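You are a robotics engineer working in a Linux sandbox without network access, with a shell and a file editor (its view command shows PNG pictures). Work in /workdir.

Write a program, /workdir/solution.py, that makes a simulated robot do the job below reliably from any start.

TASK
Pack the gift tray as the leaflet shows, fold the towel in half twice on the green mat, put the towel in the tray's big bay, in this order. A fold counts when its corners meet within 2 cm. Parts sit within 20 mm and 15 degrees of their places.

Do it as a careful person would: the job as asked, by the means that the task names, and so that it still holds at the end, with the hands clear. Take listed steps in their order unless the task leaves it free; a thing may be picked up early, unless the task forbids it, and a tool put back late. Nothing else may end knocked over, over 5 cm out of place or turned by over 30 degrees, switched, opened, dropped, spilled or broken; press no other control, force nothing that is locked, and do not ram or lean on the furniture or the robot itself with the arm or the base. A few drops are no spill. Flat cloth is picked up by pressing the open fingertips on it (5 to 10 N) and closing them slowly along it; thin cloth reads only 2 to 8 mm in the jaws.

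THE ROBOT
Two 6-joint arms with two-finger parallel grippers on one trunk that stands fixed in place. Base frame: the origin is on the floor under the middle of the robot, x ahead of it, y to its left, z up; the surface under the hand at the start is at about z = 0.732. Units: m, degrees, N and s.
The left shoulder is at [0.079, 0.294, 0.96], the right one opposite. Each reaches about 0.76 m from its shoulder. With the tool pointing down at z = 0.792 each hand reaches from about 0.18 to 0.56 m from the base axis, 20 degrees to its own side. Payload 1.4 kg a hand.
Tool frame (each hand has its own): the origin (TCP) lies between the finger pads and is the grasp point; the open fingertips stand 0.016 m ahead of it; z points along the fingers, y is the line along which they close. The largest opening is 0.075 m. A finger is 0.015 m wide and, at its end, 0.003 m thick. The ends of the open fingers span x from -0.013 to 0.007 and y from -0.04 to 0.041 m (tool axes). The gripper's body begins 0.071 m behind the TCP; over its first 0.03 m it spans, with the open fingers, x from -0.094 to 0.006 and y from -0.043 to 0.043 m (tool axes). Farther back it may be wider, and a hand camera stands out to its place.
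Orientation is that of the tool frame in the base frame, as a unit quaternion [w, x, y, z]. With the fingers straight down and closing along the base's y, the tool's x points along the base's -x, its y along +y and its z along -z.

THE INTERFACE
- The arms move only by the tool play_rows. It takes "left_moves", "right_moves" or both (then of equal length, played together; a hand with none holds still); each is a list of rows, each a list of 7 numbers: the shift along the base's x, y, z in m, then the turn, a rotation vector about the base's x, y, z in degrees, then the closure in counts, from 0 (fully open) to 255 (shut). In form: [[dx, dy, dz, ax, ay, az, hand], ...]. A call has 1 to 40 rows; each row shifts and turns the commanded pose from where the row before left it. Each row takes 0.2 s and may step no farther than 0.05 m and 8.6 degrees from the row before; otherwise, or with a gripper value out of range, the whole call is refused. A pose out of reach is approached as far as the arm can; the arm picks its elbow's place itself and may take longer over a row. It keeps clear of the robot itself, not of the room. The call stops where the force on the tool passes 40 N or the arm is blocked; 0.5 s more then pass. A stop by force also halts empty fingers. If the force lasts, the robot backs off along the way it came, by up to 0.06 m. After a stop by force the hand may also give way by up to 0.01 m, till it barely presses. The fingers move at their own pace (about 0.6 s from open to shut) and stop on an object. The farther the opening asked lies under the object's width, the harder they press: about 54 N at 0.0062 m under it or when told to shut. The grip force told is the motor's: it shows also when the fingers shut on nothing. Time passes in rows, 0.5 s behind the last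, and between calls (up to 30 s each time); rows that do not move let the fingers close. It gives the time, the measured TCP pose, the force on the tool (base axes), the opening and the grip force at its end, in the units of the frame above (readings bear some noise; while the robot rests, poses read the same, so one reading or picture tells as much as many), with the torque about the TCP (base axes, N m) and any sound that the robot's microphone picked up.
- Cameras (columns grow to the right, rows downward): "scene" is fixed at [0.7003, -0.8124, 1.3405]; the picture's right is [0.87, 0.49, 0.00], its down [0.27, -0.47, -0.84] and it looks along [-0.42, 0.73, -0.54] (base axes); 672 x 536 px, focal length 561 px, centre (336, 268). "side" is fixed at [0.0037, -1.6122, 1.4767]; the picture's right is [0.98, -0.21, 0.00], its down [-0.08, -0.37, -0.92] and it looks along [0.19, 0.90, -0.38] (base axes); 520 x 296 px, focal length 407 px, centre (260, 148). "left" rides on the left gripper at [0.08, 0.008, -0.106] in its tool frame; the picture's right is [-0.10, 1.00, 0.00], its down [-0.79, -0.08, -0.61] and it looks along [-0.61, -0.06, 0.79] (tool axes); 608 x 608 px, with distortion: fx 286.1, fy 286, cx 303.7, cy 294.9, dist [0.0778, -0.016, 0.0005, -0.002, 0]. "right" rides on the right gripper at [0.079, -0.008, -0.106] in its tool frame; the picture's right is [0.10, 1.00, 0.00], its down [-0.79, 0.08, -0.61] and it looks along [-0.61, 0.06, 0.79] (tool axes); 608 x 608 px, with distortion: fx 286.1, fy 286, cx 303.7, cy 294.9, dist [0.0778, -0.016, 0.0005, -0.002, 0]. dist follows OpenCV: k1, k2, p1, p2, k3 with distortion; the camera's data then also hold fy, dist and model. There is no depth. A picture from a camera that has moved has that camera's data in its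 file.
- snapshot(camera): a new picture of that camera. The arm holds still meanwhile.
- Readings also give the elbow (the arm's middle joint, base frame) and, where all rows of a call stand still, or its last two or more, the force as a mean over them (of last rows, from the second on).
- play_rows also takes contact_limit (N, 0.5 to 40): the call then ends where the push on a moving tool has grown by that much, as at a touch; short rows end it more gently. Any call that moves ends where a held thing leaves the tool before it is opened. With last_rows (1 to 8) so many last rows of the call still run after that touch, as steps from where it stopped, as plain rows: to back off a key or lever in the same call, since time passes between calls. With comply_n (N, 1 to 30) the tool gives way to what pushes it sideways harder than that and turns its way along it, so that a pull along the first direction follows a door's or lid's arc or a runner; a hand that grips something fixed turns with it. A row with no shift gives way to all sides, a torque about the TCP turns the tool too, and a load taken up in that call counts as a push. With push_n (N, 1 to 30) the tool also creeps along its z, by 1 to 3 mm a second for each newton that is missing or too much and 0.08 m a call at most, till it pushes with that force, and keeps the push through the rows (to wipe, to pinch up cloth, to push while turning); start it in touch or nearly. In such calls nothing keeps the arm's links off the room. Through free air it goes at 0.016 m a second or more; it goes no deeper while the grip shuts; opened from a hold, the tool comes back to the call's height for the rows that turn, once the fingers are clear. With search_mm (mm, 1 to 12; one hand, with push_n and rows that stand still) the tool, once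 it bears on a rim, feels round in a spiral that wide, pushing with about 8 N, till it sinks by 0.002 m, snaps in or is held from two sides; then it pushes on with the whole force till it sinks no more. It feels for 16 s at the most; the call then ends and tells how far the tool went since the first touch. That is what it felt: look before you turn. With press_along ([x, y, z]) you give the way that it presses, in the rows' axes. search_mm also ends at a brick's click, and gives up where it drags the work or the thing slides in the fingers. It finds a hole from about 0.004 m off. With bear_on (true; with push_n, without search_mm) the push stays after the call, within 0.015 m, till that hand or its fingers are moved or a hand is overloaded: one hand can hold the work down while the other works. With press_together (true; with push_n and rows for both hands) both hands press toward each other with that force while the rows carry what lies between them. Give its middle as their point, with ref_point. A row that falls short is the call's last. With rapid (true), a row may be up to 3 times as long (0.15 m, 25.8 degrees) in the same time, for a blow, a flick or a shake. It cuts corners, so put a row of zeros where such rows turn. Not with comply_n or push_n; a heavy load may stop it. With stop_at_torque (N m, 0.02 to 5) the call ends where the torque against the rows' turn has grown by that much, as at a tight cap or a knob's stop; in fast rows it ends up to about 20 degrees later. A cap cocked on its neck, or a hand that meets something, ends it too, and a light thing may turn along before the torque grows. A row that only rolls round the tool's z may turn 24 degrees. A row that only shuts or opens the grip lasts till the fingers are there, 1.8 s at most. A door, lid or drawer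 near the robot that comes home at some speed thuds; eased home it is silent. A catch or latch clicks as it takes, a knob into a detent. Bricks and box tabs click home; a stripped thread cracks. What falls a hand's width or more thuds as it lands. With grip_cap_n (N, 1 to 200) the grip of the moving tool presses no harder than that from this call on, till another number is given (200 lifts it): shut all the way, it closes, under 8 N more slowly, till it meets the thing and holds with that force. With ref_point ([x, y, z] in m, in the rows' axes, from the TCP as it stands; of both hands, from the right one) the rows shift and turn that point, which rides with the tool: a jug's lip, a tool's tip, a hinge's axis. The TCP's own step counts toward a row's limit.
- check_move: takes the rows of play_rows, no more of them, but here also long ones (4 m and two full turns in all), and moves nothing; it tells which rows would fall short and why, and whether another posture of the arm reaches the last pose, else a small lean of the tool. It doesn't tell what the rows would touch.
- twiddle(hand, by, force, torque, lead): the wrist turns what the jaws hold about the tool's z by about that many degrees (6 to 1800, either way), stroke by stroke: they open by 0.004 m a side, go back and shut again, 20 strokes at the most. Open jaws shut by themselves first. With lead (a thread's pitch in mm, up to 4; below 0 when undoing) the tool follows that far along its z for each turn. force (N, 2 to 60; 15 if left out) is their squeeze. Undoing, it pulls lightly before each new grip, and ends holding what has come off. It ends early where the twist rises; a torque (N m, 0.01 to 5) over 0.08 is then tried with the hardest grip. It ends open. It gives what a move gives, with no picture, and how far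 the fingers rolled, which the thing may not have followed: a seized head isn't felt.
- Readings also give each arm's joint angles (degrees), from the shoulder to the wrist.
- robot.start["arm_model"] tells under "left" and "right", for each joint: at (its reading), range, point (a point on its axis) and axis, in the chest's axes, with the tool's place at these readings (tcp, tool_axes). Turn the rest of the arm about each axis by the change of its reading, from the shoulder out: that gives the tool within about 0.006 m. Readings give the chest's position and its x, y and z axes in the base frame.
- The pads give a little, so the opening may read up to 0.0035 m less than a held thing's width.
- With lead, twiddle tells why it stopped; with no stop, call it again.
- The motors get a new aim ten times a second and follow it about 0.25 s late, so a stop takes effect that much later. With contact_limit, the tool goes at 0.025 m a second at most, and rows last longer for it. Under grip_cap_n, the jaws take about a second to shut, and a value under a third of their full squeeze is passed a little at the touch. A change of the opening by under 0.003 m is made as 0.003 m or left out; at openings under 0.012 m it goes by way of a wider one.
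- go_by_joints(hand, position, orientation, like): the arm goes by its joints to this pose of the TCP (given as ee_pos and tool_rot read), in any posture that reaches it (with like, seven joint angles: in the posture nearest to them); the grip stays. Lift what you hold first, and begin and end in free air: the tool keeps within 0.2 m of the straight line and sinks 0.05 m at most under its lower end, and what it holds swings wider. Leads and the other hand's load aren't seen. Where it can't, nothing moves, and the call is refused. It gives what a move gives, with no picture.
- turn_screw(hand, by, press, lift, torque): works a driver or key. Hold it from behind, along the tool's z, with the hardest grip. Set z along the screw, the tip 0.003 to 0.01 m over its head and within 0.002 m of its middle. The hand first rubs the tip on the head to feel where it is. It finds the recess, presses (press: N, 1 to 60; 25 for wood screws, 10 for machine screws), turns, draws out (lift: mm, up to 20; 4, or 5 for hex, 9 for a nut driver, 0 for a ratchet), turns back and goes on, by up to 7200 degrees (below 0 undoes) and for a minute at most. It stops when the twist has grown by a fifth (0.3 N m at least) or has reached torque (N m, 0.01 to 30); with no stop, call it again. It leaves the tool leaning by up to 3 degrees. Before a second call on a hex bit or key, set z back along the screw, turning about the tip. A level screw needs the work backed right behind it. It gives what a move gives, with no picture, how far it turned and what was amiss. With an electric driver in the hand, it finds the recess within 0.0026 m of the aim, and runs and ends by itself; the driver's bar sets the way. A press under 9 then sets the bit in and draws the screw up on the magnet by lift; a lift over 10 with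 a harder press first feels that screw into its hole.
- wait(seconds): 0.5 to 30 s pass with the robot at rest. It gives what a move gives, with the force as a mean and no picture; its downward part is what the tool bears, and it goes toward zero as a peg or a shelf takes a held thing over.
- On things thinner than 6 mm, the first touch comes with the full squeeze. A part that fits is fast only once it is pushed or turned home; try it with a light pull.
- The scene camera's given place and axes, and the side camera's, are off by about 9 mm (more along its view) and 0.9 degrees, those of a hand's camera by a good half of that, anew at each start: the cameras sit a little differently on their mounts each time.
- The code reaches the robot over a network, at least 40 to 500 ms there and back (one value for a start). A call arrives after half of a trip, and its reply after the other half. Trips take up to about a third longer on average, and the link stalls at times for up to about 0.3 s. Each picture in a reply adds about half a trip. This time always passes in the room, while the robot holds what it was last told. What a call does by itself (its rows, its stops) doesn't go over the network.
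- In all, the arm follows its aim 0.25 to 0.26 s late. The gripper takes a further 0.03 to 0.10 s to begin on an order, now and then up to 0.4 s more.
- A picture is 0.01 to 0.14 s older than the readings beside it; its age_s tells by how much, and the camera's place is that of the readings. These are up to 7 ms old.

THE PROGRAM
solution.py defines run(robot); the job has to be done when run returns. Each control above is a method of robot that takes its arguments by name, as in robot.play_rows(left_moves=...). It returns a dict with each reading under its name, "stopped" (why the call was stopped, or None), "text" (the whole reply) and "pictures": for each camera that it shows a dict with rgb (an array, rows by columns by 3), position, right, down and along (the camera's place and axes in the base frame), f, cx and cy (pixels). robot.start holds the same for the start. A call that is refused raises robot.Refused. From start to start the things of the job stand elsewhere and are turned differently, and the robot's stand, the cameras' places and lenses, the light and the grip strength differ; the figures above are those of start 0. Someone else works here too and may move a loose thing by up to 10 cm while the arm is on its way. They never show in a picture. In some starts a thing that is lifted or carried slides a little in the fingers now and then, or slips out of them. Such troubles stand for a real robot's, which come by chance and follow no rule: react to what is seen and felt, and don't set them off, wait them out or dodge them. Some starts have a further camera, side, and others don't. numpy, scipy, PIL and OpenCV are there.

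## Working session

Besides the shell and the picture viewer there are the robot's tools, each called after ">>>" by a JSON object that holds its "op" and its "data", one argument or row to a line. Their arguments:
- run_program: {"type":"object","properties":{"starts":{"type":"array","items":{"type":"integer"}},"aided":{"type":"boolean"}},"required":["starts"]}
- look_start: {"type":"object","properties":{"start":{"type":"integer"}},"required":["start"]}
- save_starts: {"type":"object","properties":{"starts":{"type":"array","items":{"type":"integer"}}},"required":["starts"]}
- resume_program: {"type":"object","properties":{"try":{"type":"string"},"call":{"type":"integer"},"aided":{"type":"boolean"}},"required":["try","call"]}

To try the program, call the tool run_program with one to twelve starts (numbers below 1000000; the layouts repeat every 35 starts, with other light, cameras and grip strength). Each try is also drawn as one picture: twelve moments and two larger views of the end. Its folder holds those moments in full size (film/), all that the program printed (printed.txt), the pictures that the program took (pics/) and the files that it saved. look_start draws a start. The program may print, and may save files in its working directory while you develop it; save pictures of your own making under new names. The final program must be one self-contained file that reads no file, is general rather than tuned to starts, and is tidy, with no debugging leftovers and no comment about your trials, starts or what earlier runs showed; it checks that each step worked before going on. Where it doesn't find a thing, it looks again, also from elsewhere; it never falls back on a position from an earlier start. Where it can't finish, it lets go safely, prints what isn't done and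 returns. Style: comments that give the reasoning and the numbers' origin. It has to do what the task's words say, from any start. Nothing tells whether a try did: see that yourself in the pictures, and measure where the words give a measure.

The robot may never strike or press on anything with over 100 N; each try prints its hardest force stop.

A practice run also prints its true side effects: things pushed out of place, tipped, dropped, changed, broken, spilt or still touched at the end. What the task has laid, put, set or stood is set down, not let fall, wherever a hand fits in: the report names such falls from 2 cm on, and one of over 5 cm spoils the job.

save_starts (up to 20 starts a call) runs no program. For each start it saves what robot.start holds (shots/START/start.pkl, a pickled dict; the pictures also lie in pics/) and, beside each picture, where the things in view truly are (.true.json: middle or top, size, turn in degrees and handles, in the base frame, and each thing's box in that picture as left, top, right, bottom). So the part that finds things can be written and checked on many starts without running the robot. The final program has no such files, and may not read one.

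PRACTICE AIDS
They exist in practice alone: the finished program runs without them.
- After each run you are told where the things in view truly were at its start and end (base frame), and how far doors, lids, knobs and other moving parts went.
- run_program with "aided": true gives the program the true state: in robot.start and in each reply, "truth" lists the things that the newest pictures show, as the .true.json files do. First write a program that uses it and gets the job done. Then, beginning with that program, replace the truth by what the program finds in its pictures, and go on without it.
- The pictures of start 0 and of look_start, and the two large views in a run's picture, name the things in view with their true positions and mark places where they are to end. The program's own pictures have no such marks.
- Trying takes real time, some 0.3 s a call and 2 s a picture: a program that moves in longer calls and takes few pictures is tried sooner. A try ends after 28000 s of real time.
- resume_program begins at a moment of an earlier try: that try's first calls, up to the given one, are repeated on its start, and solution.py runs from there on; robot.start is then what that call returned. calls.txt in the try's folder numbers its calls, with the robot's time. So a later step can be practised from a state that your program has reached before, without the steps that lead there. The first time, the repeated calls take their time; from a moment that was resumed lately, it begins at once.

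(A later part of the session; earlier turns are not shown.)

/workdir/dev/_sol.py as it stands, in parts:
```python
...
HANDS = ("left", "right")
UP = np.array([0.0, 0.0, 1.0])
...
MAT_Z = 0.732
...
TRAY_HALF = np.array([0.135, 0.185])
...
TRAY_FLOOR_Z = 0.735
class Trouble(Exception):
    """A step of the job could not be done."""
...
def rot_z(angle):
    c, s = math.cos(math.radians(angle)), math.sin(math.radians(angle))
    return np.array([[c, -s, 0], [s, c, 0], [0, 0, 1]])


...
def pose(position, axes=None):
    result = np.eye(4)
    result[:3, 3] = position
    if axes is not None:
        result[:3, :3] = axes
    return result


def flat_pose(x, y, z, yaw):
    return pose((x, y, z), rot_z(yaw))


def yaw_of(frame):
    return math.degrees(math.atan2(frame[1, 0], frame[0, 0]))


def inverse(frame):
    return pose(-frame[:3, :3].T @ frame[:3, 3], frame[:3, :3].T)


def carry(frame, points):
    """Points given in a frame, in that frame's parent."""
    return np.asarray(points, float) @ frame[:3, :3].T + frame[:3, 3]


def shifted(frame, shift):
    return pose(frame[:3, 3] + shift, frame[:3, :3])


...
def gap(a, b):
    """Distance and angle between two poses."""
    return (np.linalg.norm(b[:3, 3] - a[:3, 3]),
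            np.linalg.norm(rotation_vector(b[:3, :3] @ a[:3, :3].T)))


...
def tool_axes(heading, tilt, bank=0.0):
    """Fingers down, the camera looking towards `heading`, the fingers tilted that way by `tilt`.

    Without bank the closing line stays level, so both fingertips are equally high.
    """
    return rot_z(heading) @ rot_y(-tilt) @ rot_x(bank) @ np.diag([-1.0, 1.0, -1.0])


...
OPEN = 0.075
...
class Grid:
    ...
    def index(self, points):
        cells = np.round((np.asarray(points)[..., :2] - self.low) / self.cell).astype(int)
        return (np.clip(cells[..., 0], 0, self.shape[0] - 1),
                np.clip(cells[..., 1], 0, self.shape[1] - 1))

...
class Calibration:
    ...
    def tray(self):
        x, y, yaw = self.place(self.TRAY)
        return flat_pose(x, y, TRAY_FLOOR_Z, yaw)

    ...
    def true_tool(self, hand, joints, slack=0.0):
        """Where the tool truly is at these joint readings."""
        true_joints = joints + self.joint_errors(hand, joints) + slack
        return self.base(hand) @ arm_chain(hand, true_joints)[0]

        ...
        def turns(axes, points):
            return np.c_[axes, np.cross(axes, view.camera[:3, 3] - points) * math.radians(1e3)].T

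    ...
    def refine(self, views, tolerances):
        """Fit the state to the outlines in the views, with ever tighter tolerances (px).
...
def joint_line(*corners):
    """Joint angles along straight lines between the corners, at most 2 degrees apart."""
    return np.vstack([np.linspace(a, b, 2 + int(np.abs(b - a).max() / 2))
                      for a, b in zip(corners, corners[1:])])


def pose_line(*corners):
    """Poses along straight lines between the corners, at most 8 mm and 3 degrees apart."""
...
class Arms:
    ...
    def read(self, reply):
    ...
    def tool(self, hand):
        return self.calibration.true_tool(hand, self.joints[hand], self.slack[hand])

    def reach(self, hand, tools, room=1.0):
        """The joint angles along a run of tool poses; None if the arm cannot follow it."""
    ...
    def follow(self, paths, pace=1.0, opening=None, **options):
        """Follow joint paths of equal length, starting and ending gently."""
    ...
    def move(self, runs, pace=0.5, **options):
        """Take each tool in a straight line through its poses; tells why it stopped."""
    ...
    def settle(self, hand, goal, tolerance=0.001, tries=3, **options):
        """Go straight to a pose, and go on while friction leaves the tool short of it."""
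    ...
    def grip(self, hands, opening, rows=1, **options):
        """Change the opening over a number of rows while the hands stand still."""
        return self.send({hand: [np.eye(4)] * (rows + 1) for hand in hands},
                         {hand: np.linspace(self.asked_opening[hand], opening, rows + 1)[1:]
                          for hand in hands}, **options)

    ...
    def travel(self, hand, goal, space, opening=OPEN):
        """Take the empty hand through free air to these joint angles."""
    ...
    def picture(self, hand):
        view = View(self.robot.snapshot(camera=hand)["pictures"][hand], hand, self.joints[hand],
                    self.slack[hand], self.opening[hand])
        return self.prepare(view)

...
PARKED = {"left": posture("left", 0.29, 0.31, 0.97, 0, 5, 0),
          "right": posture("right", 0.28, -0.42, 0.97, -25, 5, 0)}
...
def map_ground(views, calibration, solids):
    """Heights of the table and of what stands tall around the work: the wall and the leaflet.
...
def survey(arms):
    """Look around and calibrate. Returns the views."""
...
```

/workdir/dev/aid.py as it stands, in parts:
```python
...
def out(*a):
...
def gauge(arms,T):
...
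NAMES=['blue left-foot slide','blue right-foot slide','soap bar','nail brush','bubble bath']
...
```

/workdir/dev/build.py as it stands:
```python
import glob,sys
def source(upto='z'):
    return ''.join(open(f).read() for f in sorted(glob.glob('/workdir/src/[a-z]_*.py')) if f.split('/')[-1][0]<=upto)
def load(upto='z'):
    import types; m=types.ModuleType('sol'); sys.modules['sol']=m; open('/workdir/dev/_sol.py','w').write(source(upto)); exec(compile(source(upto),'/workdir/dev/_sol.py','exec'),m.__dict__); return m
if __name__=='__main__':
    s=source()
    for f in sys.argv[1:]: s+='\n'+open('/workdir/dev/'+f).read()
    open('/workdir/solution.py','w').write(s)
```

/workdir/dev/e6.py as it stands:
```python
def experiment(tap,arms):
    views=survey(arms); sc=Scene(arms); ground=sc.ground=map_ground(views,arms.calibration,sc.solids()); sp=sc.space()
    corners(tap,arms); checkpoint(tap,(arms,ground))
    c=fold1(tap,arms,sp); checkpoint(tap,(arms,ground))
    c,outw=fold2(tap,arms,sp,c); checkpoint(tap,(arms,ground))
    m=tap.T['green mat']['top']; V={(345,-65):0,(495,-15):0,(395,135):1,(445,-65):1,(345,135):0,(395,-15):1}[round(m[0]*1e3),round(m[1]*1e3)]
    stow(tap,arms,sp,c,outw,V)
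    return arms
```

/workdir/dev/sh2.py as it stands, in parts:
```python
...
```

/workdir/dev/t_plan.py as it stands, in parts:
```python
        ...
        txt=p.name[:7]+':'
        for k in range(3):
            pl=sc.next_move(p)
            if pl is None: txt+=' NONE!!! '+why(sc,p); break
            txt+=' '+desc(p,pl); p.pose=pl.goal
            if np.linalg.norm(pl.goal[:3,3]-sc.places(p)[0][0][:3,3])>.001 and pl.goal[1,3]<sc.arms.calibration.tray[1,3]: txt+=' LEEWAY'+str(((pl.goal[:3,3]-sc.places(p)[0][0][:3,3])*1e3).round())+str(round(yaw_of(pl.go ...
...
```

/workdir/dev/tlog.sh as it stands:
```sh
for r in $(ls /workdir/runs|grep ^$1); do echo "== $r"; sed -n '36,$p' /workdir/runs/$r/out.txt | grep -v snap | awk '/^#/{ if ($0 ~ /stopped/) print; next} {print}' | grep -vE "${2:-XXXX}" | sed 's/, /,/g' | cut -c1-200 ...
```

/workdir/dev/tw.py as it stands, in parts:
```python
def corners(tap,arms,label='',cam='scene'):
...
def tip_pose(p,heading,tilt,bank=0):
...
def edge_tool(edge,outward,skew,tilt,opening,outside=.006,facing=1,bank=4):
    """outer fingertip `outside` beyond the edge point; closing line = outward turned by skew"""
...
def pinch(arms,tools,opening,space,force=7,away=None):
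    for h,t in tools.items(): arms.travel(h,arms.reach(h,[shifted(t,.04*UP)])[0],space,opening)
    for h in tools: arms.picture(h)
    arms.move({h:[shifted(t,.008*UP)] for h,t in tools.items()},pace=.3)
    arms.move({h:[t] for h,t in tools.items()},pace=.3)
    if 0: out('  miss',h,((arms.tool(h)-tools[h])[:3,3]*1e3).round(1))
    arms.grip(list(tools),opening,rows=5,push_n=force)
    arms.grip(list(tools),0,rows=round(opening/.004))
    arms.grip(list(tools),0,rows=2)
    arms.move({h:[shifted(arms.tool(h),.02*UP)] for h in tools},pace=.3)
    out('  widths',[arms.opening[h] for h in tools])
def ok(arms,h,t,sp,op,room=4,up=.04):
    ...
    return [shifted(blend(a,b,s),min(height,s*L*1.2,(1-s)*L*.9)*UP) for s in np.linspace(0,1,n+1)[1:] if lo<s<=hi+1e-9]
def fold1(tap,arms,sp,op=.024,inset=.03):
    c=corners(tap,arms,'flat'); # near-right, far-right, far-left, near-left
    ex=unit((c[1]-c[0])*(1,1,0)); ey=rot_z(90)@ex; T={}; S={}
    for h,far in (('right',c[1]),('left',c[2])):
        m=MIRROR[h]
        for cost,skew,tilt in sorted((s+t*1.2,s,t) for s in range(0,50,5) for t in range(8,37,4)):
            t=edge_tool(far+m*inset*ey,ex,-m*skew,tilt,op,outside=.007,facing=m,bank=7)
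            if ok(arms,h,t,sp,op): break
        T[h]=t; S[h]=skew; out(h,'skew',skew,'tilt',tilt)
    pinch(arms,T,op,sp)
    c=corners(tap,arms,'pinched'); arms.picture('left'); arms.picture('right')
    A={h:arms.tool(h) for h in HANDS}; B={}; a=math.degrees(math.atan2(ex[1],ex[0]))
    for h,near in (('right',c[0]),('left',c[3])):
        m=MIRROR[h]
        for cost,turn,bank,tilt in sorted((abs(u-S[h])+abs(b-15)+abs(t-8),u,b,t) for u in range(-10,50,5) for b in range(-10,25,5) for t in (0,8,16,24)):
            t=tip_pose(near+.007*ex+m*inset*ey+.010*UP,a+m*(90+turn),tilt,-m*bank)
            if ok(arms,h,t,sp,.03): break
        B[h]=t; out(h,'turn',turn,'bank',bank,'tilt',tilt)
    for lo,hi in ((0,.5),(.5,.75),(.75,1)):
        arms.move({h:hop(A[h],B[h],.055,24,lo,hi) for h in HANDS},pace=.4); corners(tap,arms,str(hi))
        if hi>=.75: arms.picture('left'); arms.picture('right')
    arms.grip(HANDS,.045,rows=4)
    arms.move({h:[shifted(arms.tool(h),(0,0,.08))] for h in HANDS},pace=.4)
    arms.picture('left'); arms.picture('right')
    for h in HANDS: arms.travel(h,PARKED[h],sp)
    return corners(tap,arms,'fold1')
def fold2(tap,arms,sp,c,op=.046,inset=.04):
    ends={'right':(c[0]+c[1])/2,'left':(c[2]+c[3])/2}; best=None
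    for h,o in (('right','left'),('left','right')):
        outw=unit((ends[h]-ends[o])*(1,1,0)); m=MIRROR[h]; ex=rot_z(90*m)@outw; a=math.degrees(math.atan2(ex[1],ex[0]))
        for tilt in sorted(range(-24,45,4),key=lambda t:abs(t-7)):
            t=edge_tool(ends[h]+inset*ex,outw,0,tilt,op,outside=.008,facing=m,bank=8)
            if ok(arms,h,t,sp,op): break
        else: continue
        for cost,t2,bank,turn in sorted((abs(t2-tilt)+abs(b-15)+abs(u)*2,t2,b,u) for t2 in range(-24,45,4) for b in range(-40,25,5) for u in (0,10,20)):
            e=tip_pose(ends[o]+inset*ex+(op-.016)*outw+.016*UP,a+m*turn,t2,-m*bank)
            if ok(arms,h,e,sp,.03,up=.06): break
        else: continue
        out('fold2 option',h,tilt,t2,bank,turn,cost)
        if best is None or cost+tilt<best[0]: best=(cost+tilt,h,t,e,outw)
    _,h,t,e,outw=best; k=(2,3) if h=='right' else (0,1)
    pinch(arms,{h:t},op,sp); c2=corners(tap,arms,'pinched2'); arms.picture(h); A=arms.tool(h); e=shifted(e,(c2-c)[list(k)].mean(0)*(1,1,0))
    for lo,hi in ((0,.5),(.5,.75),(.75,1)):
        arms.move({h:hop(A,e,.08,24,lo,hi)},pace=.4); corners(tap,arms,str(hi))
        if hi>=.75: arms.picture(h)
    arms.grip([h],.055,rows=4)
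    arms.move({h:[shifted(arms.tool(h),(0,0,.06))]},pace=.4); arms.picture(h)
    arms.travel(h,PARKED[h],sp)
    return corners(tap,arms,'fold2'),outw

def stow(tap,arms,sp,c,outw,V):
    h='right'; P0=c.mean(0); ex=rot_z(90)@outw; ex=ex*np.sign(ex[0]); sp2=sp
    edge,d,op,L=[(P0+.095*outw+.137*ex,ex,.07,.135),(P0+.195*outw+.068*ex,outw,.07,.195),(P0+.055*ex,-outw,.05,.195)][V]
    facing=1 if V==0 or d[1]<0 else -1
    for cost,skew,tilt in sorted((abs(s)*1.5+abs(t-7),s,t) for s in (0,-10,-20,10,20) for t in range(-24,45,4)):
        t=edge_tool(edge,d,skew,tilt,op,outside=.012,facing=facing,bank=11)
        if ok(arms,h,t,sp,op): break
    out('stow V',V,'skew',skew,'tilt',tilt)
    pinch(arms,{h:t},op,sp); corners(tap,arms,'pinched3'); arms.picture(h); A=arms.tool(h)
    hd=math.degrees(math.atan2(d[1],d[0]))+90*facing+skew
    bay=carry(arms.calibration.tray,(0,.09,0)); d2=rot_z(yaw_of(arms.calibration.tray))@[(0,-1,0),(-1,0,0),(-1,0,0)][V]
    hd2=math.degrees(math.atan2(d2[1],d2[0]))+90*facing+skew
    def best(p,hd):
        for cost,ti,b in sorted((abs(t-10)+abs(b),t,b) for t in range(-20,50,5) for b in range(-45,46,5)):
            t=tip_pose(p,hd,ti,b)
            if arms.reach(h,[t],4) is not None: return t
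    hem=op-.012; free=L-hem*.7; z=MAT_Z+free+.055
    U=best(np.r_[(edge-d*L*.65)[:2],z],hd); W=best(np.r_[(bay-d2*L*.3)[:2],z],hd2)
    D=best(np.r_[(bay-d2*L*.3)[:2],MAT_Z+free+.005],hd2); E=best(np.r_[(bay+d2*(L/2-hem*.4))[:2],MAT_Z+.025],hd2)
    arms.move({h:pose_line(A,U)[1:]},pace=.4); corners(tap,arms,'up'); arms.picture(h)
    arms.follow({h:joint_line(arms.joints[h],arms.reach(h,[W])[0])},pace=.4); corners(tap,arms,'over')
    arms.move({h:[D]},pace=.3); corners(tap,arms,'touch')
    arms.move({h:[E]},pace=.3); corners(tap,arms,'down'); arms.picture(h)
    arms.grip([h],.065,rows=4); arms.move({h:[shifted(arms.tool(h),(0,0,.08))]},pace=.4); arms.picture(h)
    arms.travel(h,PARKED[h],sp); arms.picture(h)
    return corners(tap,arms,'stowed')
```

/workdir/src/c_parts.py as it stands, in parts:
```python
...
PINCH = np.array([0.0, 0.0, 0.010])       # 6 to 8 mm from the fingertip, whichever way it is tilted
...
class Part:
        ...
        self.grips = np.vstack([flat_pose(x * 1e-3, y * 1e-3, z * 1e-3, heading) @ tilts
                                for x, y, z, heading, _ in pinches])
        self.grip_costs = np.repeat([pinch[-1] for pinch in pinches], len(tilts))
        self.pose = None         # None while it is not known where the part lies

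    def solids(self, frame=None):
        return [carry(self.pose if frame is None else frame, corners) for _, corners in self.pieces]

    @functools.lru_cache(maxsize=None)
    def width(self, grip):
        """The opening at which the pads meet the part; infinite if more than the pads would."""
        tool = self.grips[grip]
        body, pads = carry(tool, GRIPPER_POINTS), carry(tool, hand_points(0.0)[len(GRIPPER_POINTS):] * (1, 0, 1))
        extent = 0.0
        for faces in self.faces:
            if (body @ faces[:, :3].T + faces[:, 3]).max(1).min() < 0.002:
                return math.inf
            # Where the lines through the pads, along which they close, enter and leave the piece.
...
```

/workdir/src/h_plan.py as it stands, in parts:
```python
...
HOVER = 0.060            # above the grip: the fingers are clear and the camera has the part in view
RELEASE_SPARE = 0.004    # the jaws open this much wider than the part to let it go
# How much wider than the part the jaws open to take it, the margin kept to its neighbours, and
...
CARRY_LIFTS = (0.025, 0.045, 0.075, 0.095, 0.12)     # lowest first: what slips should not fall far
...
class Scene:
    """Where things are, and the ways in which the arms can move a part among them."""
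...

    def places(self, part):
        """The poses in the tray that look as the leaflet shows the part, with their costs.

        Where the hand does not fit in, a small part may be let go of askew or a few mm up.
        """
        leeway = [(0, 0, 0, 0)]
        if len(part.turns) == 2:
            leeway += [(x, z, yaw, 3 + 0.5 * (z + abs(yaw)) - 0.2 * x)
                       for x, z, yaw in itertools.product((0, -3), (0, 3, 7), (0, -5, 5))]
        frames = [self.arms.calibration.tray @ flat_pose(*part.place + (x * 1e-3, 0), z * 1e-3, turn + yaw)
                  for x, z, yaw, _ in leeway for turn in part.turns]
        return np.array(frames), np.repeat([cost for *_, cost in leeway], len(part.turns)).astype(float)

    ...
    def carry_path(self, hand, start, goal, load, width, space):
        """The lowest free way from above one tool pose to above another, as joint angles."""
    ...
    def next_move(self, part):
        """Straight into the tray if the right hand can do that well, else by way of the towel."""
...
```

View /workdir/pics/m.png

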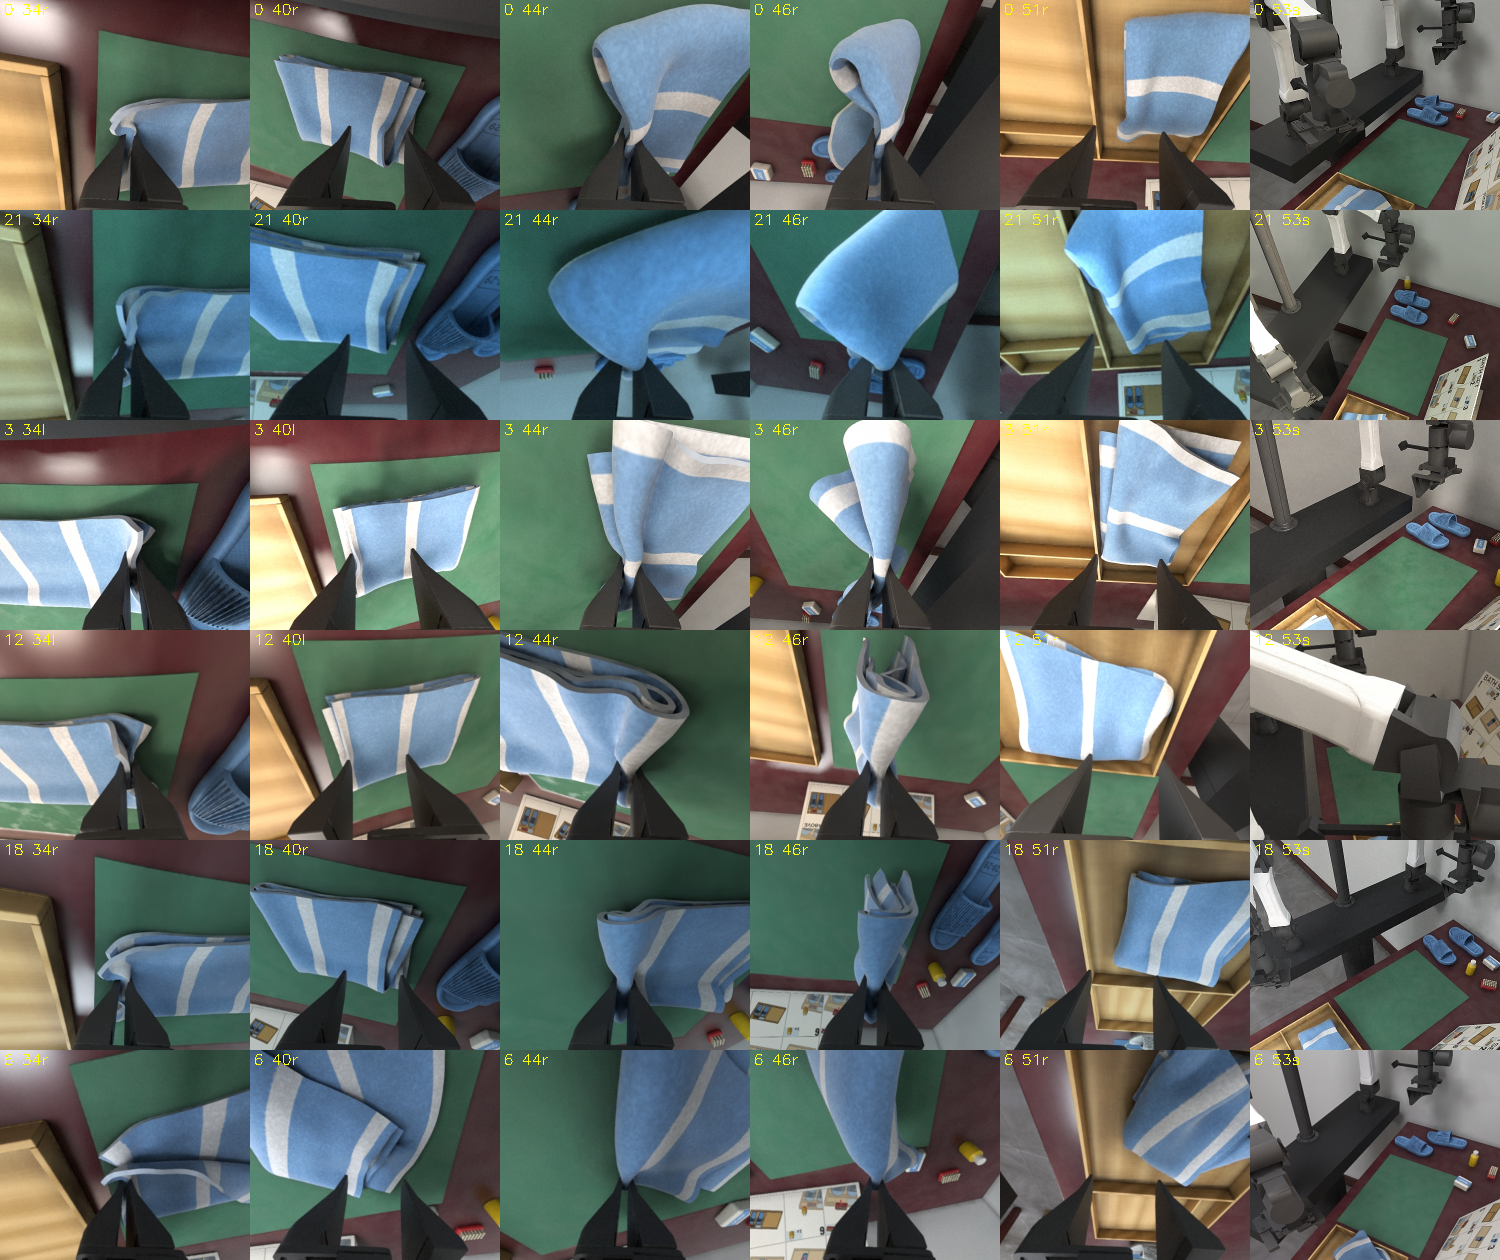

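```bash
cd /workdir; python3 - <<'EOF'
s=open('dev/tw.py').read()
s=s.replace("""    arms.grip(list(tools),0,rows=round(opening/.004))
""","""    for k in range(3):
        if not arms.grip(list(tools),0,rows=max(2,round(max(arms.opening[h] for h in tools)/.004)),**({'push_n':force} if k else {})): break
        for h in tools: arms.asked_opening[h]=arms.opening[h]
""")
s=s.replace("def fold1(tap,arms,sp,op=.024","def fold1(tap,arms,sp,op=.026").replace("near+.007*ex+m*inset*ey","near+.008*ex+(m*inset-.005)*ey")
s=s.replace("for h,o in (('right','left'),('left','right')):","for h,o in (('left','right'),):")
a=s.index('def stow')
s=s[:a]+'''
def stow(tap,arms,sp,c,outw,inset):
    h='right'; P0=c.mean(0); d=-outw; ex=rot_z(90)@d; P0=P0+d*((c-P0)@d).max(); op=.066; L=.195; edge=P0+inset*ex
    for tilt in sorted(range(-24,45,4),key=lambda t:abs(t-7)):
        t=edge_tool(edge,d,0,tilt,op,outside=.008,facing=1,bank=11)
        if ok(arms,h,t,sp,op): break
    out('stow inset',inset,'tilt',tilt)
    pinch(arms,{h:t},op,sp); corners(tap,arms,'pinched3'); arms.picture(h); A=arms.tool(h)
    hd=math.degrees(math.atan2(d[1],d[0]))+90; tray=arms.calibration.tray; hd2=yaw_of(tray)+90
    def best(p,hd):
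        for cost,ti,b in sorted((abs(t-5)+abs(b),t,b) for t in range(-20,50,5) for b in range(-45,46,5)):
            t=tip_pose(p,hd,ti,b)
            if arms.reach(h,[t],4) is not None: out('  pose',ti,b); return t
    free=.155; z=free+.05; y=.09-.067+inset
    U=best(np.r_[(edge-d*.13)[:2],MAT_Z+z],hd); W=best(carry(tray,(-.075,y,z)),hd2)
    D=best(carry(tray,(-.075,y,free)),hd2); E=best(carry(tray,(.06,y,.03)),hd2)
    arms.move({h:pose_line(A,U)[1:]},pace=.4); corners(tap,arms,'up'); arms.picture(h)
    arms.follow({h:joint_line(arms.joints[h],arms.reach(h,[W])[0])},pace=.4); corners(tap,arms,'over')
    arms.move({h:[D]},pace=.3); corners(tap,arms,'touch')
    arms.move({h:[E]},pace=.3); corners(tap,arms,'down'); arms.picture(h)
    arms.grip([h],.075,rows=4); arms.move({h:[shifted(arms.tool(h),(0,0,.08))]},pace=.4); arms.picture(h)
    arms.travel(h,arms.reach(h,[pose(carry(tray,(0,.09,.16)),tool_axes(0,15))])[0],sp); arms.picture(h)
    return corners(tap,arms,'stowed')
'''
open('dev/tw.py','w').write(s)
s=open('dev/e6.py').read()
s=s.replace("stow(tap,arms,sp,c,outw,V)","stow(tap,arms,sp,c,outw,(.042,.058)[V])")
open('dev/e6.py','w').write(s)
EOF
python3 dev/build.py aid.py tw.py e6.py
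```

```text
(no output)
```

>>> {"op": "run_program", "data": {
  "starts": [0,21,12,18],
  "aided": true
}}

```text
start 0: the program ran to its end; ended at 175 s after 115 calls; force stops 0; side effects: none; picture: runs/017_start0/film.png
truly, at the start (base frame, m): blue left-foot slide middle [0.274, 0.331, 0.761], turned 97.0 degrees; blue right-foot slide middle [0.293, 0.206, 0.761], turned -92.0 degrees; soap bar middle [0.548, 0.342, 0.743], turned 80.0 degrees; nail brush middle [0.415, 0.308, 0.743], turned -90.0 degrees; bubble bath middle [0.653, 0.123, 0.766], turned -3.0 degrees; towel middle [0.345, -0.064, 0.735], its own corners [[0.22, -0.267, 0.735], [0.482, -0.251, 0.736], [0.464, 0.131, 0.735], [0.202, 0.115, 0.735]], 100% lying open; green mat top [0.345, -0.065, 0.732], turned -90.0 degrees; tray's big bay top [0.345, -0.4, 0.735], turned -90.0 degrees; leaflet middle [0.66, -0.153, 0.863], turned -82.0 degrees; gift tray middle [0.345, -0.49, 0.748], turned -90.0 degrees
truly, at the end (base frame, m): blue left-foot slide middle [0.274, 0.331, 0.761], turned 97.0 degrees; blue right-foot slide middle [0.293, 0.206, 0.761], turned -92.0 degrees; soap bar middle [0.548, 0.342, 0.743], turned 80.0 degrees; nail brush middle [0.415, 0.308, 0.743], turned -90.0 degrees; bubble bath middle [0.653, 0.123, 0.766], turned -3.0 degrees; towel middle [0.36, -0.408, 0.748], its own corners [[0.458, -0.469, 0.738], [0.458, -0.461, 0.743], [0.462, -0.458, 0.748], [0.439, -0.467, 0.757]], 26% lying open; green mat top [0.345, -0.065, 0.732], turned -90.0 degrees; tray's big bay top [0.345, -0.4, 0.735], turned -90.0 degrees; gift tray middle [0.345, -0.49, 0.748], turned -90.0 degrees; leaflet middle [0.66, -0.153, 0.863], turned -82.0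 degrees; small grey right-foot slide middle [0.405, -0.767, 0.761], turned 93.0 degrees

start 21: the program ran to its end; ended at 180 s after 116 calls; force stops 0; side effects: none; picture: runs/017_start21/film.png
truly, at the start (base frame, m): blue left-foot slide middle [0.415, 0.349, 0.761], turned 88.0 degrees; blue right-foot slide middle [0.435, 0.25, 0.761], turned -92.0 degrees; soap bar middle [0.756, 0.206, 0.743], turned -59.0 degrees; nail brush middle [0.648, 0.307, 0.743], turned 73.0 degrees; bubble bath middle [0.357, 0.434, 0.766], turned 175.0 degrees; towel middle [0.495, -0.014, 0.735], its own corners [[0.37, -0.217, 0.735], [0.632, -0.201, 0.736], [0.614, 0.181, 0.735], [0.352, 0.165, 0.735]], 100% lying open; green mat top [0.495, -0.015, 0.732], turned -90.0 degrees; tray's big bay top [0.495, -0.35, 0.735], turned -90.0 degrees; gift tray middle [0.495, -0.44, 0.748], turned -90.0 degrees
truly, at the end (base frame, m): blue left-foot slide middle [0.415, 0.349, 0.761], turned 88.0 degrees; blue right-foot slide middle [0.435, 0.25, 0.761], turned -92.0 degrees; soap bar middle [0.756, 0.206, 0.743], turned -59.0 degrees; nail brush middle [0.648, 0.307, 0.743], turned 73.0 degrees; bubble bath middle [0.357, 0.434, 0.766], turned 175.0 degrees; towel middle [0.504, -0.371, 0.749], its own corners [[0.593, -0.422, 0.738], [0.599, -0.415, 0.742], [0.612, -0.414, 0.742], [0.603, -0.422, 0.758]], 26% lying open; green mat top [0.495, -0.015, 0.732], turned -90.0 degrees; tray's big bay top [0.495, -0.35, 0.735], turned -90.0 degrees; gift tray middle [0.495, -0.44, 0.748], turned -90.0 degrees; leaflet middle [0.78, -0.224, 0.863], turned -89.0 degrees; small grey right-foot slide middle [0.555, -0.717, 0.761], turned 93.0 degrees

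start 12: the program ran to its end; ended at 168 s after 117 calls; force stops 0; side effects: none; picture: runs/017_start12/film.png
truly, at the start (base frame, m): blue left-foot slide middle [0.348, 0.516, 0.761], turned 93.0 degrees; blue right-foot slide middle [0.324, 0.412, 0.761], turned -93.0 degrees; soap bar middle [0.616, 0.398, 0.743], turned 55.0 degrees; nail brush middle [0.633, 0.548, 0.743], turned -110.0 degrees; bubble bath middle [0.354, 0.597, 0.766], turned 131.0 degrees; towel middle [0.395, 0.136, 0.735], its own corners [[0.27, -0.067, 0.735], [0.532, -0.051, 0.736], [0.514, 0.331, 0.735], [0.252, 0.315, 0.735]], 100% lying open; green mat top [0.395, 0.135, 0.732], turned -90.0 degrees; tray's big bay top [0.395, -0.2, 0.735], turned -90.0 degrees; gift tray middle [0.395, -0.29, 0.748], turned -90.0 degrees
truly, at the end (base frame, m): blue left-foot slide middle [0.348, 0.516, 0.761], turned 93.0 degrees; blue right-foot slide middle [0.324, 0.412, 0.761], turned -93.0 degrees; soap bar middle [0.616, 0.398, 0.743], turned 55.0 degrees; nail brush middle [0.633, 0.548, 0.743], turned -110.0 degrees; bubble bath middle [0.354, 0.597, 0.766], turned 131.0 degrees; towel middle [0.403, -0.224, 0.751], its own corners [[0.478, -0.282, 0.738], [0.474, -0.274, 0.744], [0.472, -0.227, 0.755], [0.417, -0.286, 0.737]], 26% lying open; green mat top [0.395, 0.135, 0.732], turned -90.0 degrees; tray's big bay top [0.395, -0.2, 0.735], turned -90.0 degrees; gift tray middle [0.395, -0.29, 0.748], turned -90.0 degrees; leaflet middle [0.727, 0.056, 0.863], turned -89.0 degrees

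start 18: the program ran to its end; ended at 221 s after 116 calls; force stops 0; side effects: none; picture: runs/017_start18/film.png
truly, at the start (base frame, m): blue left-foot slide middle [0.394, 0.346, 0.761], turned 86.0 degrees; blue right-foot slide middle [0.356, 0.216, 0.761], turned -96.0 degrees; soap bar middle [0.546, 0.339, 0.743], turned -1.0 degrees; nail brush middle [0.614, 0.243, 0.743], turned -143.0 degrees; bubble bath middle [0.521, 0.237, 0.766], turned -169.0 degrees; towel middle [0.445, -0.064, 0.735], its own corners [[0.32, -0.267, 0.735], [0.582, -0.251, 0.736], [0.564, 0.131, 0.735], [0.302, 0.115, 0.735]], 100% lying open; green mat top [0.445, -0.065, 0.732], turned -90.0 degrees; tray's big bay top [0.445, -0.4, 0.735], turned -90.0 degrees
truly, at the end (base frame, m): blue left-foot slide middle [0.394, 0.346, 0.761], turned 86.0 degrees; blue right-foot slide middle [0.338, 0.266, 0.761], turned -96.0 degrees; soap bar middle [0.546, 0.339, 0.743], turned -1.0 degrees; nail brush middle [0.614, 0.243, 0.743], turned -143.0 degrees; bubble bath middle [0.521, 0.237, 0.766], turned -169.0 degrees; towel middle [0.443, -0.403, 0.752], its own corners [[0.402, -0.328, 0.738], [0.538, -0.459, 0.738], [0.55, -0.462, 0.743], [0.532, -0.465, 0.751]], 26% lying open; green mat top [0.445, -0.065, 0.732], turned -90.0 degrees; tray's big bay top [0.445, -0.4, 0.735], turned -90.0 degrees; gift tray middle [0.445, -0.49, 0.748], turned -90.0 degrees; leaflet middle [0.765, -0.185, 0.863], turned -89.0 degrees; small grey right-foot slide middle [0.505, -0.767, 0.761], turned 93.0 degrees
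```

```bash
cd /workdir; bash dev/tlog.sh 017 'TOWEL (0.5|0.75| |flat|pinched |over|touch)|CHECK|miss|turn|^(left|right) skew' | awk '/^==/{n=0} /TOWEL 1/{n++; if(n==1) next} {print}'; python3 dev/sh2.py 6 54 0 554 420 .5 017_start{0,21,12,18}:39,40,44,46,50,52
```

```text
== 017_start0
  widths [0.0031,0.0028]
TOWEL fold1 [[-118,-202,3],[-113,-202,10],[-138,172,14],[-138,180,3]] 
fold2 option left -4 -4 -20 0 35
  widths [0.0071]
TOWEL pinched2 [[-121,-191,3],[-116,-187,10],[-135,167,43],[-125,179,10]] 
TOWEL 1 [[-121,-191,3],[-116,-188,9],[-115,-147,52],[-106,-132,25]] 
TOWEL fold2 [[-120,-190,3],[-116,-187,9],[-113,-197,15],[-111,-181,26]] 
stow inset 0.042 tilt -4
  widths [0.0109]
TOWEL pinched3 [[-113,-187,21],[-109,-187,26],[-108,-186,36],[-108,-163,62]] 
  pose 5 0
  pose 0 0
  pose 0 0
  pose 5 0
TOWEL up [[-113,-93,207],[-107,-92,210],[-111,-87,224],[-115,-58,242]] 
TOWEL down [[80,-394,31],[79,-389,36],[75,-392,48],[44,-398,68]] 
TOWEL stowed [[113,-404,6],[113,-396,11],[117,-393,16],[94,-402,25]] 
== 017_start12
#44 t67.3 (108+6.7) 7  l [0.5147,0.3009,0.7524] [  2  58  70  55  81 -83] F [0.9,0.4,0.4] w 0.0141 0.0 r [0.5243,-0.013,0.7553] [ 26  76  35  61  59 -66] F [3.0,0.6,0.4] w 0.0138 0.1 stopped in row 4 
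#45 t69.3 (115+8.3) 4 {'push_n': 7} l [0.517,0.3011,0.7528] [  2  58  70  54  82 -83] F [-1.7,0.0,0.1] w 0.004 0.0 r [0.5254,-0.007,0.7548] [ 27  77  32  61  59 -64] F [6.6,1.6,0.6] w 0.0038 5.4 stopp
  widths [0.0023,0.0]
TOWEL fold1 [[-112,-202,3],[-104,-197,15],[-12,153,36],[-133,180,3]] 
fold2 option left 8 8 15 0 0
  widths [0.0077]
TOWEL pinched2 [[-114,-198,3],[-106,-186,15],[-17,142,28],[-123,184,3]] 
TOWEL 1 [[-114,-197,3],[-105,-186,15],[-48,-170,46],[-148,-124,17]] 
TOWEL fold2 [[-114,-197,3],[-107,-187,8],[-49,-192,15],[-151,-137,3]] 
stow inset 0.058 tilt 8
  widths [0.0124]
TOWEL pinched3 [[-112,-189,11],[-101,-188,21],[-58,-174,19],[-154,-149,3]] 
  pose 5 5
  pose 5 0
  pose 5 0
  pose 5 0
TOWEL up [[-104,-115,195],[-91,-95,215],[-51,-81,210],[-117,-105,156]] 
TOWEL down [[82,-416,8],[68,-403,42],[60,-363,38],[22,-421,5]] 
TOWEL stowed [[83,-417,6],[79,-409,12],[77,-362,23],[22,-421,5]] 
== 017_start18
  widths [0.0025,0.0025]
TOWEL fold1 [[-118,-202,3],[-116,-197,11],[-143,167,8],[-131,180,3]] 
fold2 option left 8 12 -25 0 44
  widths [0.0075]
TOWEL pinched2 [[-121,-196,3],[-118,-191,11],[-136,162,38],[-117,174,9]] 
TOWEL 1 [[-121,-195,3],[-118,-190,12],[-121,-159,55],[-103,-144,25]] 
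TOWEL fold2 [[-121,-195,3],[-118,-191,9],[-118,-211,13],[-110,-197,24]] 
stow inset 0.058 tilt 8
#95 t174.3 (368+9.6) 16  r [0.3824,-0.2503,0.7551] [  3  35 115  25  79   1] F [-0.2,-0.6,2.5] w 0.0505 0.1 stopped in row 4 (right hand): the held thing left the tool; the commanded pose is now the m
  widths [0.009]
TOWEL pinched3 [[-111,-207,3],[-101,-204,9],[-87,-210,3],[-102,-189,54]] 
  pose 5 0
  pose 5 0
  pose 5 0
  pose 5 0
TOWEL up [[-5,-102,40],[-104,-116,211],[-90,-122,207],[-112,-76,244]] 
TOWEL down [[-43,-263,6],[87,-390,32],[90,-377,36],[34,-389,73]] 
TOWEL stowed [[-43,-263,6],[93,-394,6],[105,-397,11],[87,-400,19]] 
== 017_start21
  widths [0.0029,0.0022]
TOWEL fold1 [[-110,-201,3],[-106,-204,17],[-127,170,11],[-126,180,3]] 
fold2 option left 8 12 -25 0 44
  widths [0.0066]
TOWEL pinched2 [[-114,-194,3],[-110,-191,16],[-122,166,38],[-114,179,11]] 
TOWEL 1 [[-114,-193,3],[-109,-190,17],[-113,-150,55],[-104,-136,25]] 
TOWEL fold2 [[-114,-193,3],[-110,-191,9],[-113,-209,11],[-115,-199,24]] 
stow inset 0.042 tilt 8
#95 t138.5 (311+12.7) 16  r [0.4267,-0.1924,0.7578] [ 10  42 101  29  78   8] F [4.0,0.2,0.2] w 0.0255 2.1 stopped in row 10 (right hand): the held thing left the tool; the commanded pose is now the m
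  widths [0.0088]
TOWEL pinched3 [[-91,-198,11],[-89,-187,25],[-91,-199,16],[-100,-174,62]] 
  pose 5 0
  pose 5 0
  pose 5 0
  pose 5 0
TOWEL up [[-107,-107,207],[-108,-91,218],[-110,-104,211],[-115,-63,250]] 
TOWEL down [[84,-391,41],[69,-390,52],[80,-393,45],[48,-401,81]] 
TOWEL stowed [[98,-407,6],[104,-400,10],[117,-399,10],[108,-407,26]] 
```

View /workdir/pics/m.png

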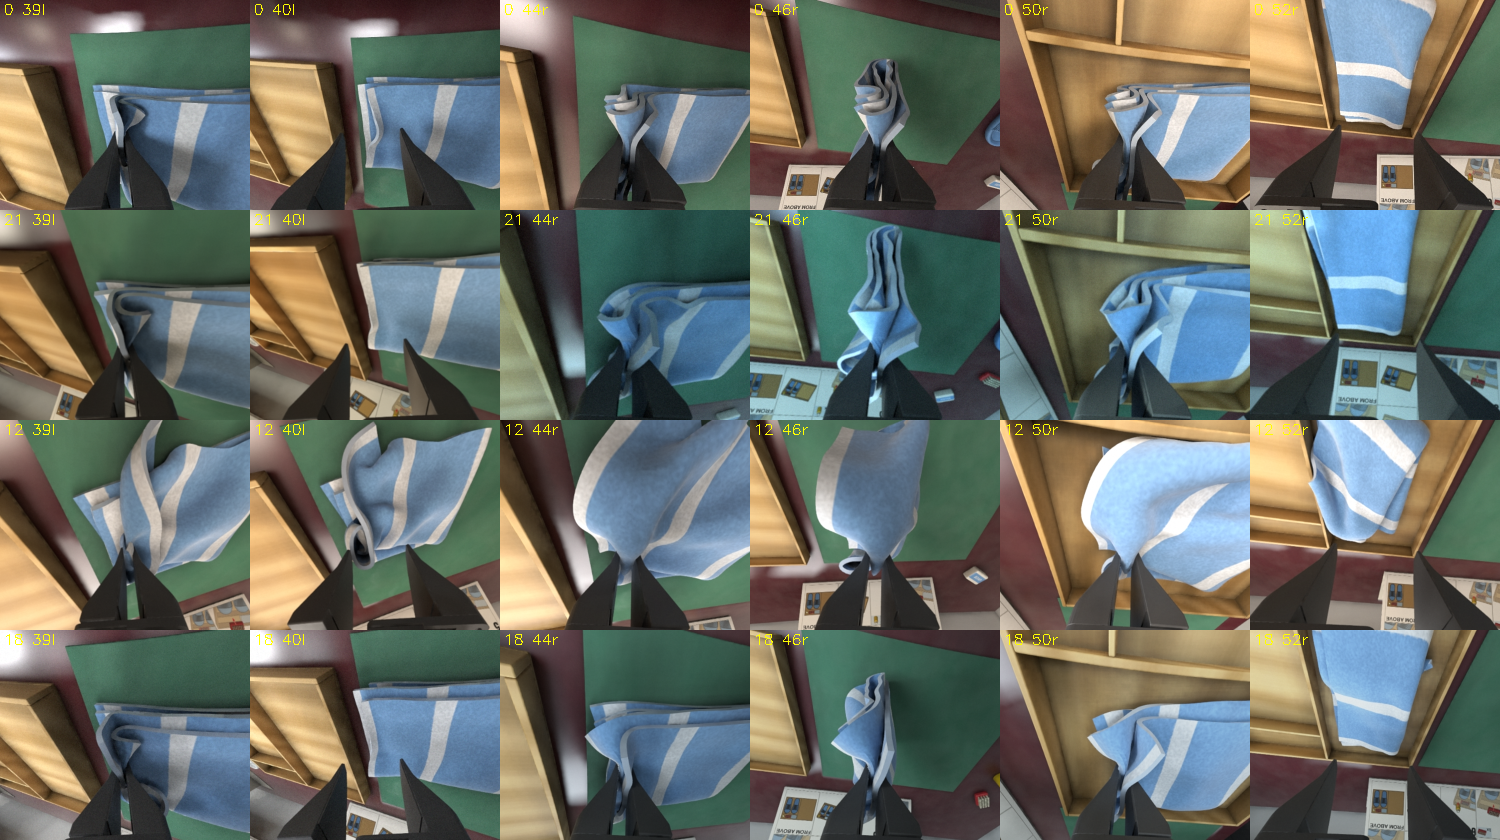

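```bash
cd /workdir
python3 - <<'EOF'
import pickle
d=pickle.load(open('/workdir/runs/017_start0/log.pkl','rb'))
for k in ('soap bar','blue left-foot slide','bubble bath','nail brush'): print(d['T'][k])
EOF
cat > src/i_pack.py <<'EOF'


# ---------------------------------------------------------------------------------------------
# Packing the parts
# ---------------------------------------------------------------------------------------------

class Packer:
    """Moves the parts into the tray, one look and one move at a time."""

    def __init__(self, scene):
        self.scene, self.arms = scene, scene.arms

    def grasp(self, part, plan):
        """Take the part; tells whether the jaws hold it. The part is looked at on the way down."""
        arms, scene, hand = self.arms, self.scene, plan.hand
        planned = part.pose
        scene.go(hand, scene.overhead(hand, planned @ part.grips[plan.grip]), plan.opening)
        for height in (HOVER / 2, 0.0):
            if not scene.recheck(part, [scene.look(hand)]) or not part.is_near(planned, 0.008, 6):
                return False
            arms.settle(hand, shifted(part.pose @ part.grips[plan.grip], height * UP), pace=0.3)
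        if gap(arms.tool(hand), part.pose @ part.grips[plan.grip])[0] > 0.005:
            return False
        arms.grip([hand], part.width(plan.grip) - 0.002, rows=3)
        arms.grip([hand], 0.0, rows=2)
        return abs(arms.opening[hand] - part.width(plan.grip)) < 0.015

    def withdraw(self, hand, opening):
        self.arms.grip([hand], min(opening, OPEN), rows=2)
        self.scene.rise(hand, HOVER)

    def move(self, part, plan):
        arms, scene, hand = self.arms, self.scene, plan.hand
        if not self.grasp(part, plan):
            self.withdraw(hand, plan.opening)
            return
        width, space = arms.opening[hand], scene.space(without=part)
        held = inverse(part.grips[plan.grip])
        start = arms.tool(hand)
        arms.move({hand: [shifted(start, CARRY_LIFTS[0] * UP)]}, pace=0.25)
        held = scene.in_hand(part, held, scene.look(hand))
        path = scene.carry_path(hand, start, plan.goal @ inverse(held), carry(held, part.surface), width, space)
        arms.move({hand: [arms.calibration.true_tool(hand, path[0])]}, pace=0.3)
        arms.follow({hand: path}, pace=0.5)
        held = scene.in_hand(part, held, scene.look(hand))
        goal = plan.goal @ inverse(held)
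        above = shifted(goal, (arms.tool(hand)[2, 3] - goal[2, 3]) * UP)
        arms.settle(hand, above, pace=0.3)
        arms.move({hand: [shifted(goal, 0.008 * UP)]}, pace=0.2)
        arms.settle(hand, goal, pace=0.15, tries=2)
        held = scene.in_hand(part, held, scene.look(hand))
        if part.name == "brush" and scene.in_tray(plan.goal):
            arms.settle(hand, shifted(goal, 0.007 * arms.calibration.tray[:3, 1]), pace=0.1)
        part.pose = arms.tool(hand) @ held
        self.withdraw(hand, width + RELEASE_SPARE + 0.002)
        scene.recheck(part, [scene.look(hand)])

    def pack(self, part):
        for _ in range(6):
            if part.pose is None:
                self.scene.search(part)
            if self.scene.is_packed(part):
                return
            plan = self.scene.next_move(part)
            if plan is None:
                raise Trouble(f"no hand can take the {part.name}")
            self.move(part, plan)
        raise Trouble(f"the {part.name} did not get to its place")
EOF
python3 - <<'EOF'
s=open('/workdir/src/c_parts.py').read()
s=s.replace('''    @functools.lru_cache(maxsize=None)
    def width''','''    def is_near(self, frame, distance, angle):
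        """Whether the part lies as in this frame, or turned so that it looks the same."""
        gaps = [gap(self.pose, frame @ flat_pose(0, 0, 0, turn - self.turns[0])) for turn in self.turns]
        return any(d < distance and a < angle for d, a in gaps)

    @functools.lru_cache(maxsize=None)
    def width''')
open('/workdir/src/c_parts.py','w').write(s)
s=open('/workdir/src/h_plan.py').read()
s=s.replace('''    def places(self, part):''','''    def look(self, hand):
        view = self.arms.picture(hand)
        self.arms.calibration.refine([view], (3, 2, 1, 1))
        return view

    def go(self, hand, joints, opening=OPEN):
        """Take one hand to these joint angles, the other having got out of its way."""
        space = self.space()
        for other in HANDS:
            if other != hand:
                self.arms.travel(other, PARKED[other], space)
        self.arms.travel(hand, joints, space, opening)

    def overhead(self, hand, tool):
        """Joint angles straight above a pose, if possible above all that may be put there."""
        heights = np.arange(max(SAFE_Z - tool[2, 3], HOVER), HOVER - 0.01, -0.01)
        paths = (self.arms.reach(hand, [shifted(tool, height * UP)]) for height in [*heights, HOVER])
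        return next(path[0] for path in paths if path is not None)

    def rise(self, hand, height):
        """Lift the hand straight up, as far as it can."""
        tools = [shifted(self.arms.tool(hand), step * UP) for step in np.arange(0.005, height + 0.001, 0.005)]
        tools = list(itertools.takewhile(lambda tool: self.arms.reach(hand, [tool], 0.0) is not None, tools))
        if tools:
            self.arms.move({hand: tools}, pace=0.3)

    def in_tray(self, frame):
        return (np.abs(carry(inverse(self.arms.calibration.tray), frame[:3, 3])[:2]) < TRAY_HALF).all()

    def is_packed(self, part):
        place = self.arms.calibration.tray @ flat_pose(*part.place, 0, part.turns[0])
        return part.is_near(place, 0.014, 10) and abs(part.pose[2, 3] - TRAY_FLOOR_Z) < 0.006

    def places(self, part):''')
s=s.replace('RELEASE_SPARE = 0.004','SAFE_Z = 0.835           # with the TCP this high, the fingertips clear the tallest part\nRELEASE_SPARE = 0.004')
open('/workdir/src/h_plan.py','w').write(s)
EOF
cat > dev/truthsight.py <<'EOF'
def true_pose(tap,arms,part,like=None):
    n=NAMES[['left slide','right slide','soap','brush','bottle'].index(part.name)]; t=tap.T[n]
    F=gauge(arms,tap.T)@flat_pose(*t['centre'][:2],t['foot_top_z'][0],t['yaw']+(90 if 'slide' in n else 0))
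    if like is not None:
        F=min((F@flat_pose(0,0,0,u-part.turns[0]) for u in (part.turns if len(part.turns)<4 else range(360))),key=lambda f:gap(f,like)[1])
    return F,t
def brief(t): return {k:v for k,v in t.items() if k not in('name','box','handles','kind')}
def _recheck(self,part,views):
    tap=self.arms.robot; F,t=true_pose(tap,self.arms,part,part.pose); d=inverse(part.pose)@F
    out('RECHECK',part.name,(d[:3,3]*1e3).round(1),round(yaw_of(d),1),brief(t)); tap.log[-1].update(part=part.name,kind='rest',prior=part.pose,state=self.arms.calibration.state.copy())
    part.pose=F; return True
def _in_hand(self,part,held,view):
    tap=self.arms.robot; P=view.tool@held; F,t=true_pose(tap,self.arms,part,P); d=inverse(P)@F
    out('INHAND',part.name,(d[:3,3]*1e3).round(1),round(yaw_of(d),1),'w',view.opening,brief(t)); tap.log[-1].update(part=part.name,kind='held',prior=P,state=self.arms.calibration.state.copy())
    return held
Scene.recheck=_recheck; Scene.in_hand=_in_hand
_nm=Scene.next_move
def _next(self,part):
    t=time.time(); pl=_nm(self,part)
    if pl:
        g=part.grips[pl.grip]; T=part.pose@g
        out('PLAN',part.name,pl.hand,'c%.1f'%pl.cost,'tilt%d'%np.degrees(np.arcsin(-T[2,0])),'pin',((g[:3,3]+g[:3,:3]@PINCH)*1e3).round(),'hd%d'%np.degrees(np.arctan2(-g[0,1],g[1,1])),'w%d o%d'%(part.width(pl.grip)*1e3,pl.opening*1e3),'goal',pl.goal[:3,3].round(3),round(yaw_of(pl.goal)),'%.1fs'%(time.time()-t))
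    return pl
Scene.next_move=_next
EOF
cat > dev/e8.py <<'EOF'
def experiment(tap,arms):
    views=survey(arms); sc=Scene(arms)
    for p in sc.parts: p.pose=true_pose(tap,arms,p)[0]
    sc.ground=map_ground(views,arms.calibration,sc.solids())
    cv2.imwrite('ground.png',np.clip((sc.ground-.72)*800,0,255).astype(np.uint8)[::-1,::-1])
    pk=Packer(sc)
    for p in sc.parts:
        try: pk.pack(p)
        except Trouble as e: out('TROUBLE',e); print(e)
    for h in HANDS: sc.go(h,PARKED[h])
EOF
python3 dev/build.py aid.py truthsight.py e8.py
```

```text
{'name': 'soap bar', 'centre': [0.548, 0.342, 0.743], 'size': [0.06, 0.042, 0.026], 'yaw': 80.0, 'tilt': 0, 'foot_top_z': [0.73, 0.756]}
{'name': 'blue left-foot slide', 'centre': [0.274, 0.331, 0.761], 'size': [0.075, 0.189, 0.062], 'yaw': 97.0, 'tilt': 0, 'foot_top_z': [0.73, 0.792]}
{'name': 'bubble bath', 'centre': [0.653, 0.123, 0.766], 'size': [0.032, 0.032, 0.073], 'yaw': -3.0, 'tilt': 0, 'foot_top_z': [0.73, 0.803]}
{'name': 'nail brush', 'centre': [0.415, 0.308, 0.743], 'size': [0.06, 0.034, 0.026], 'yaw': -90.0, 'tilt': 0, 'foot_top_z': [0.73, 0.756]}
```

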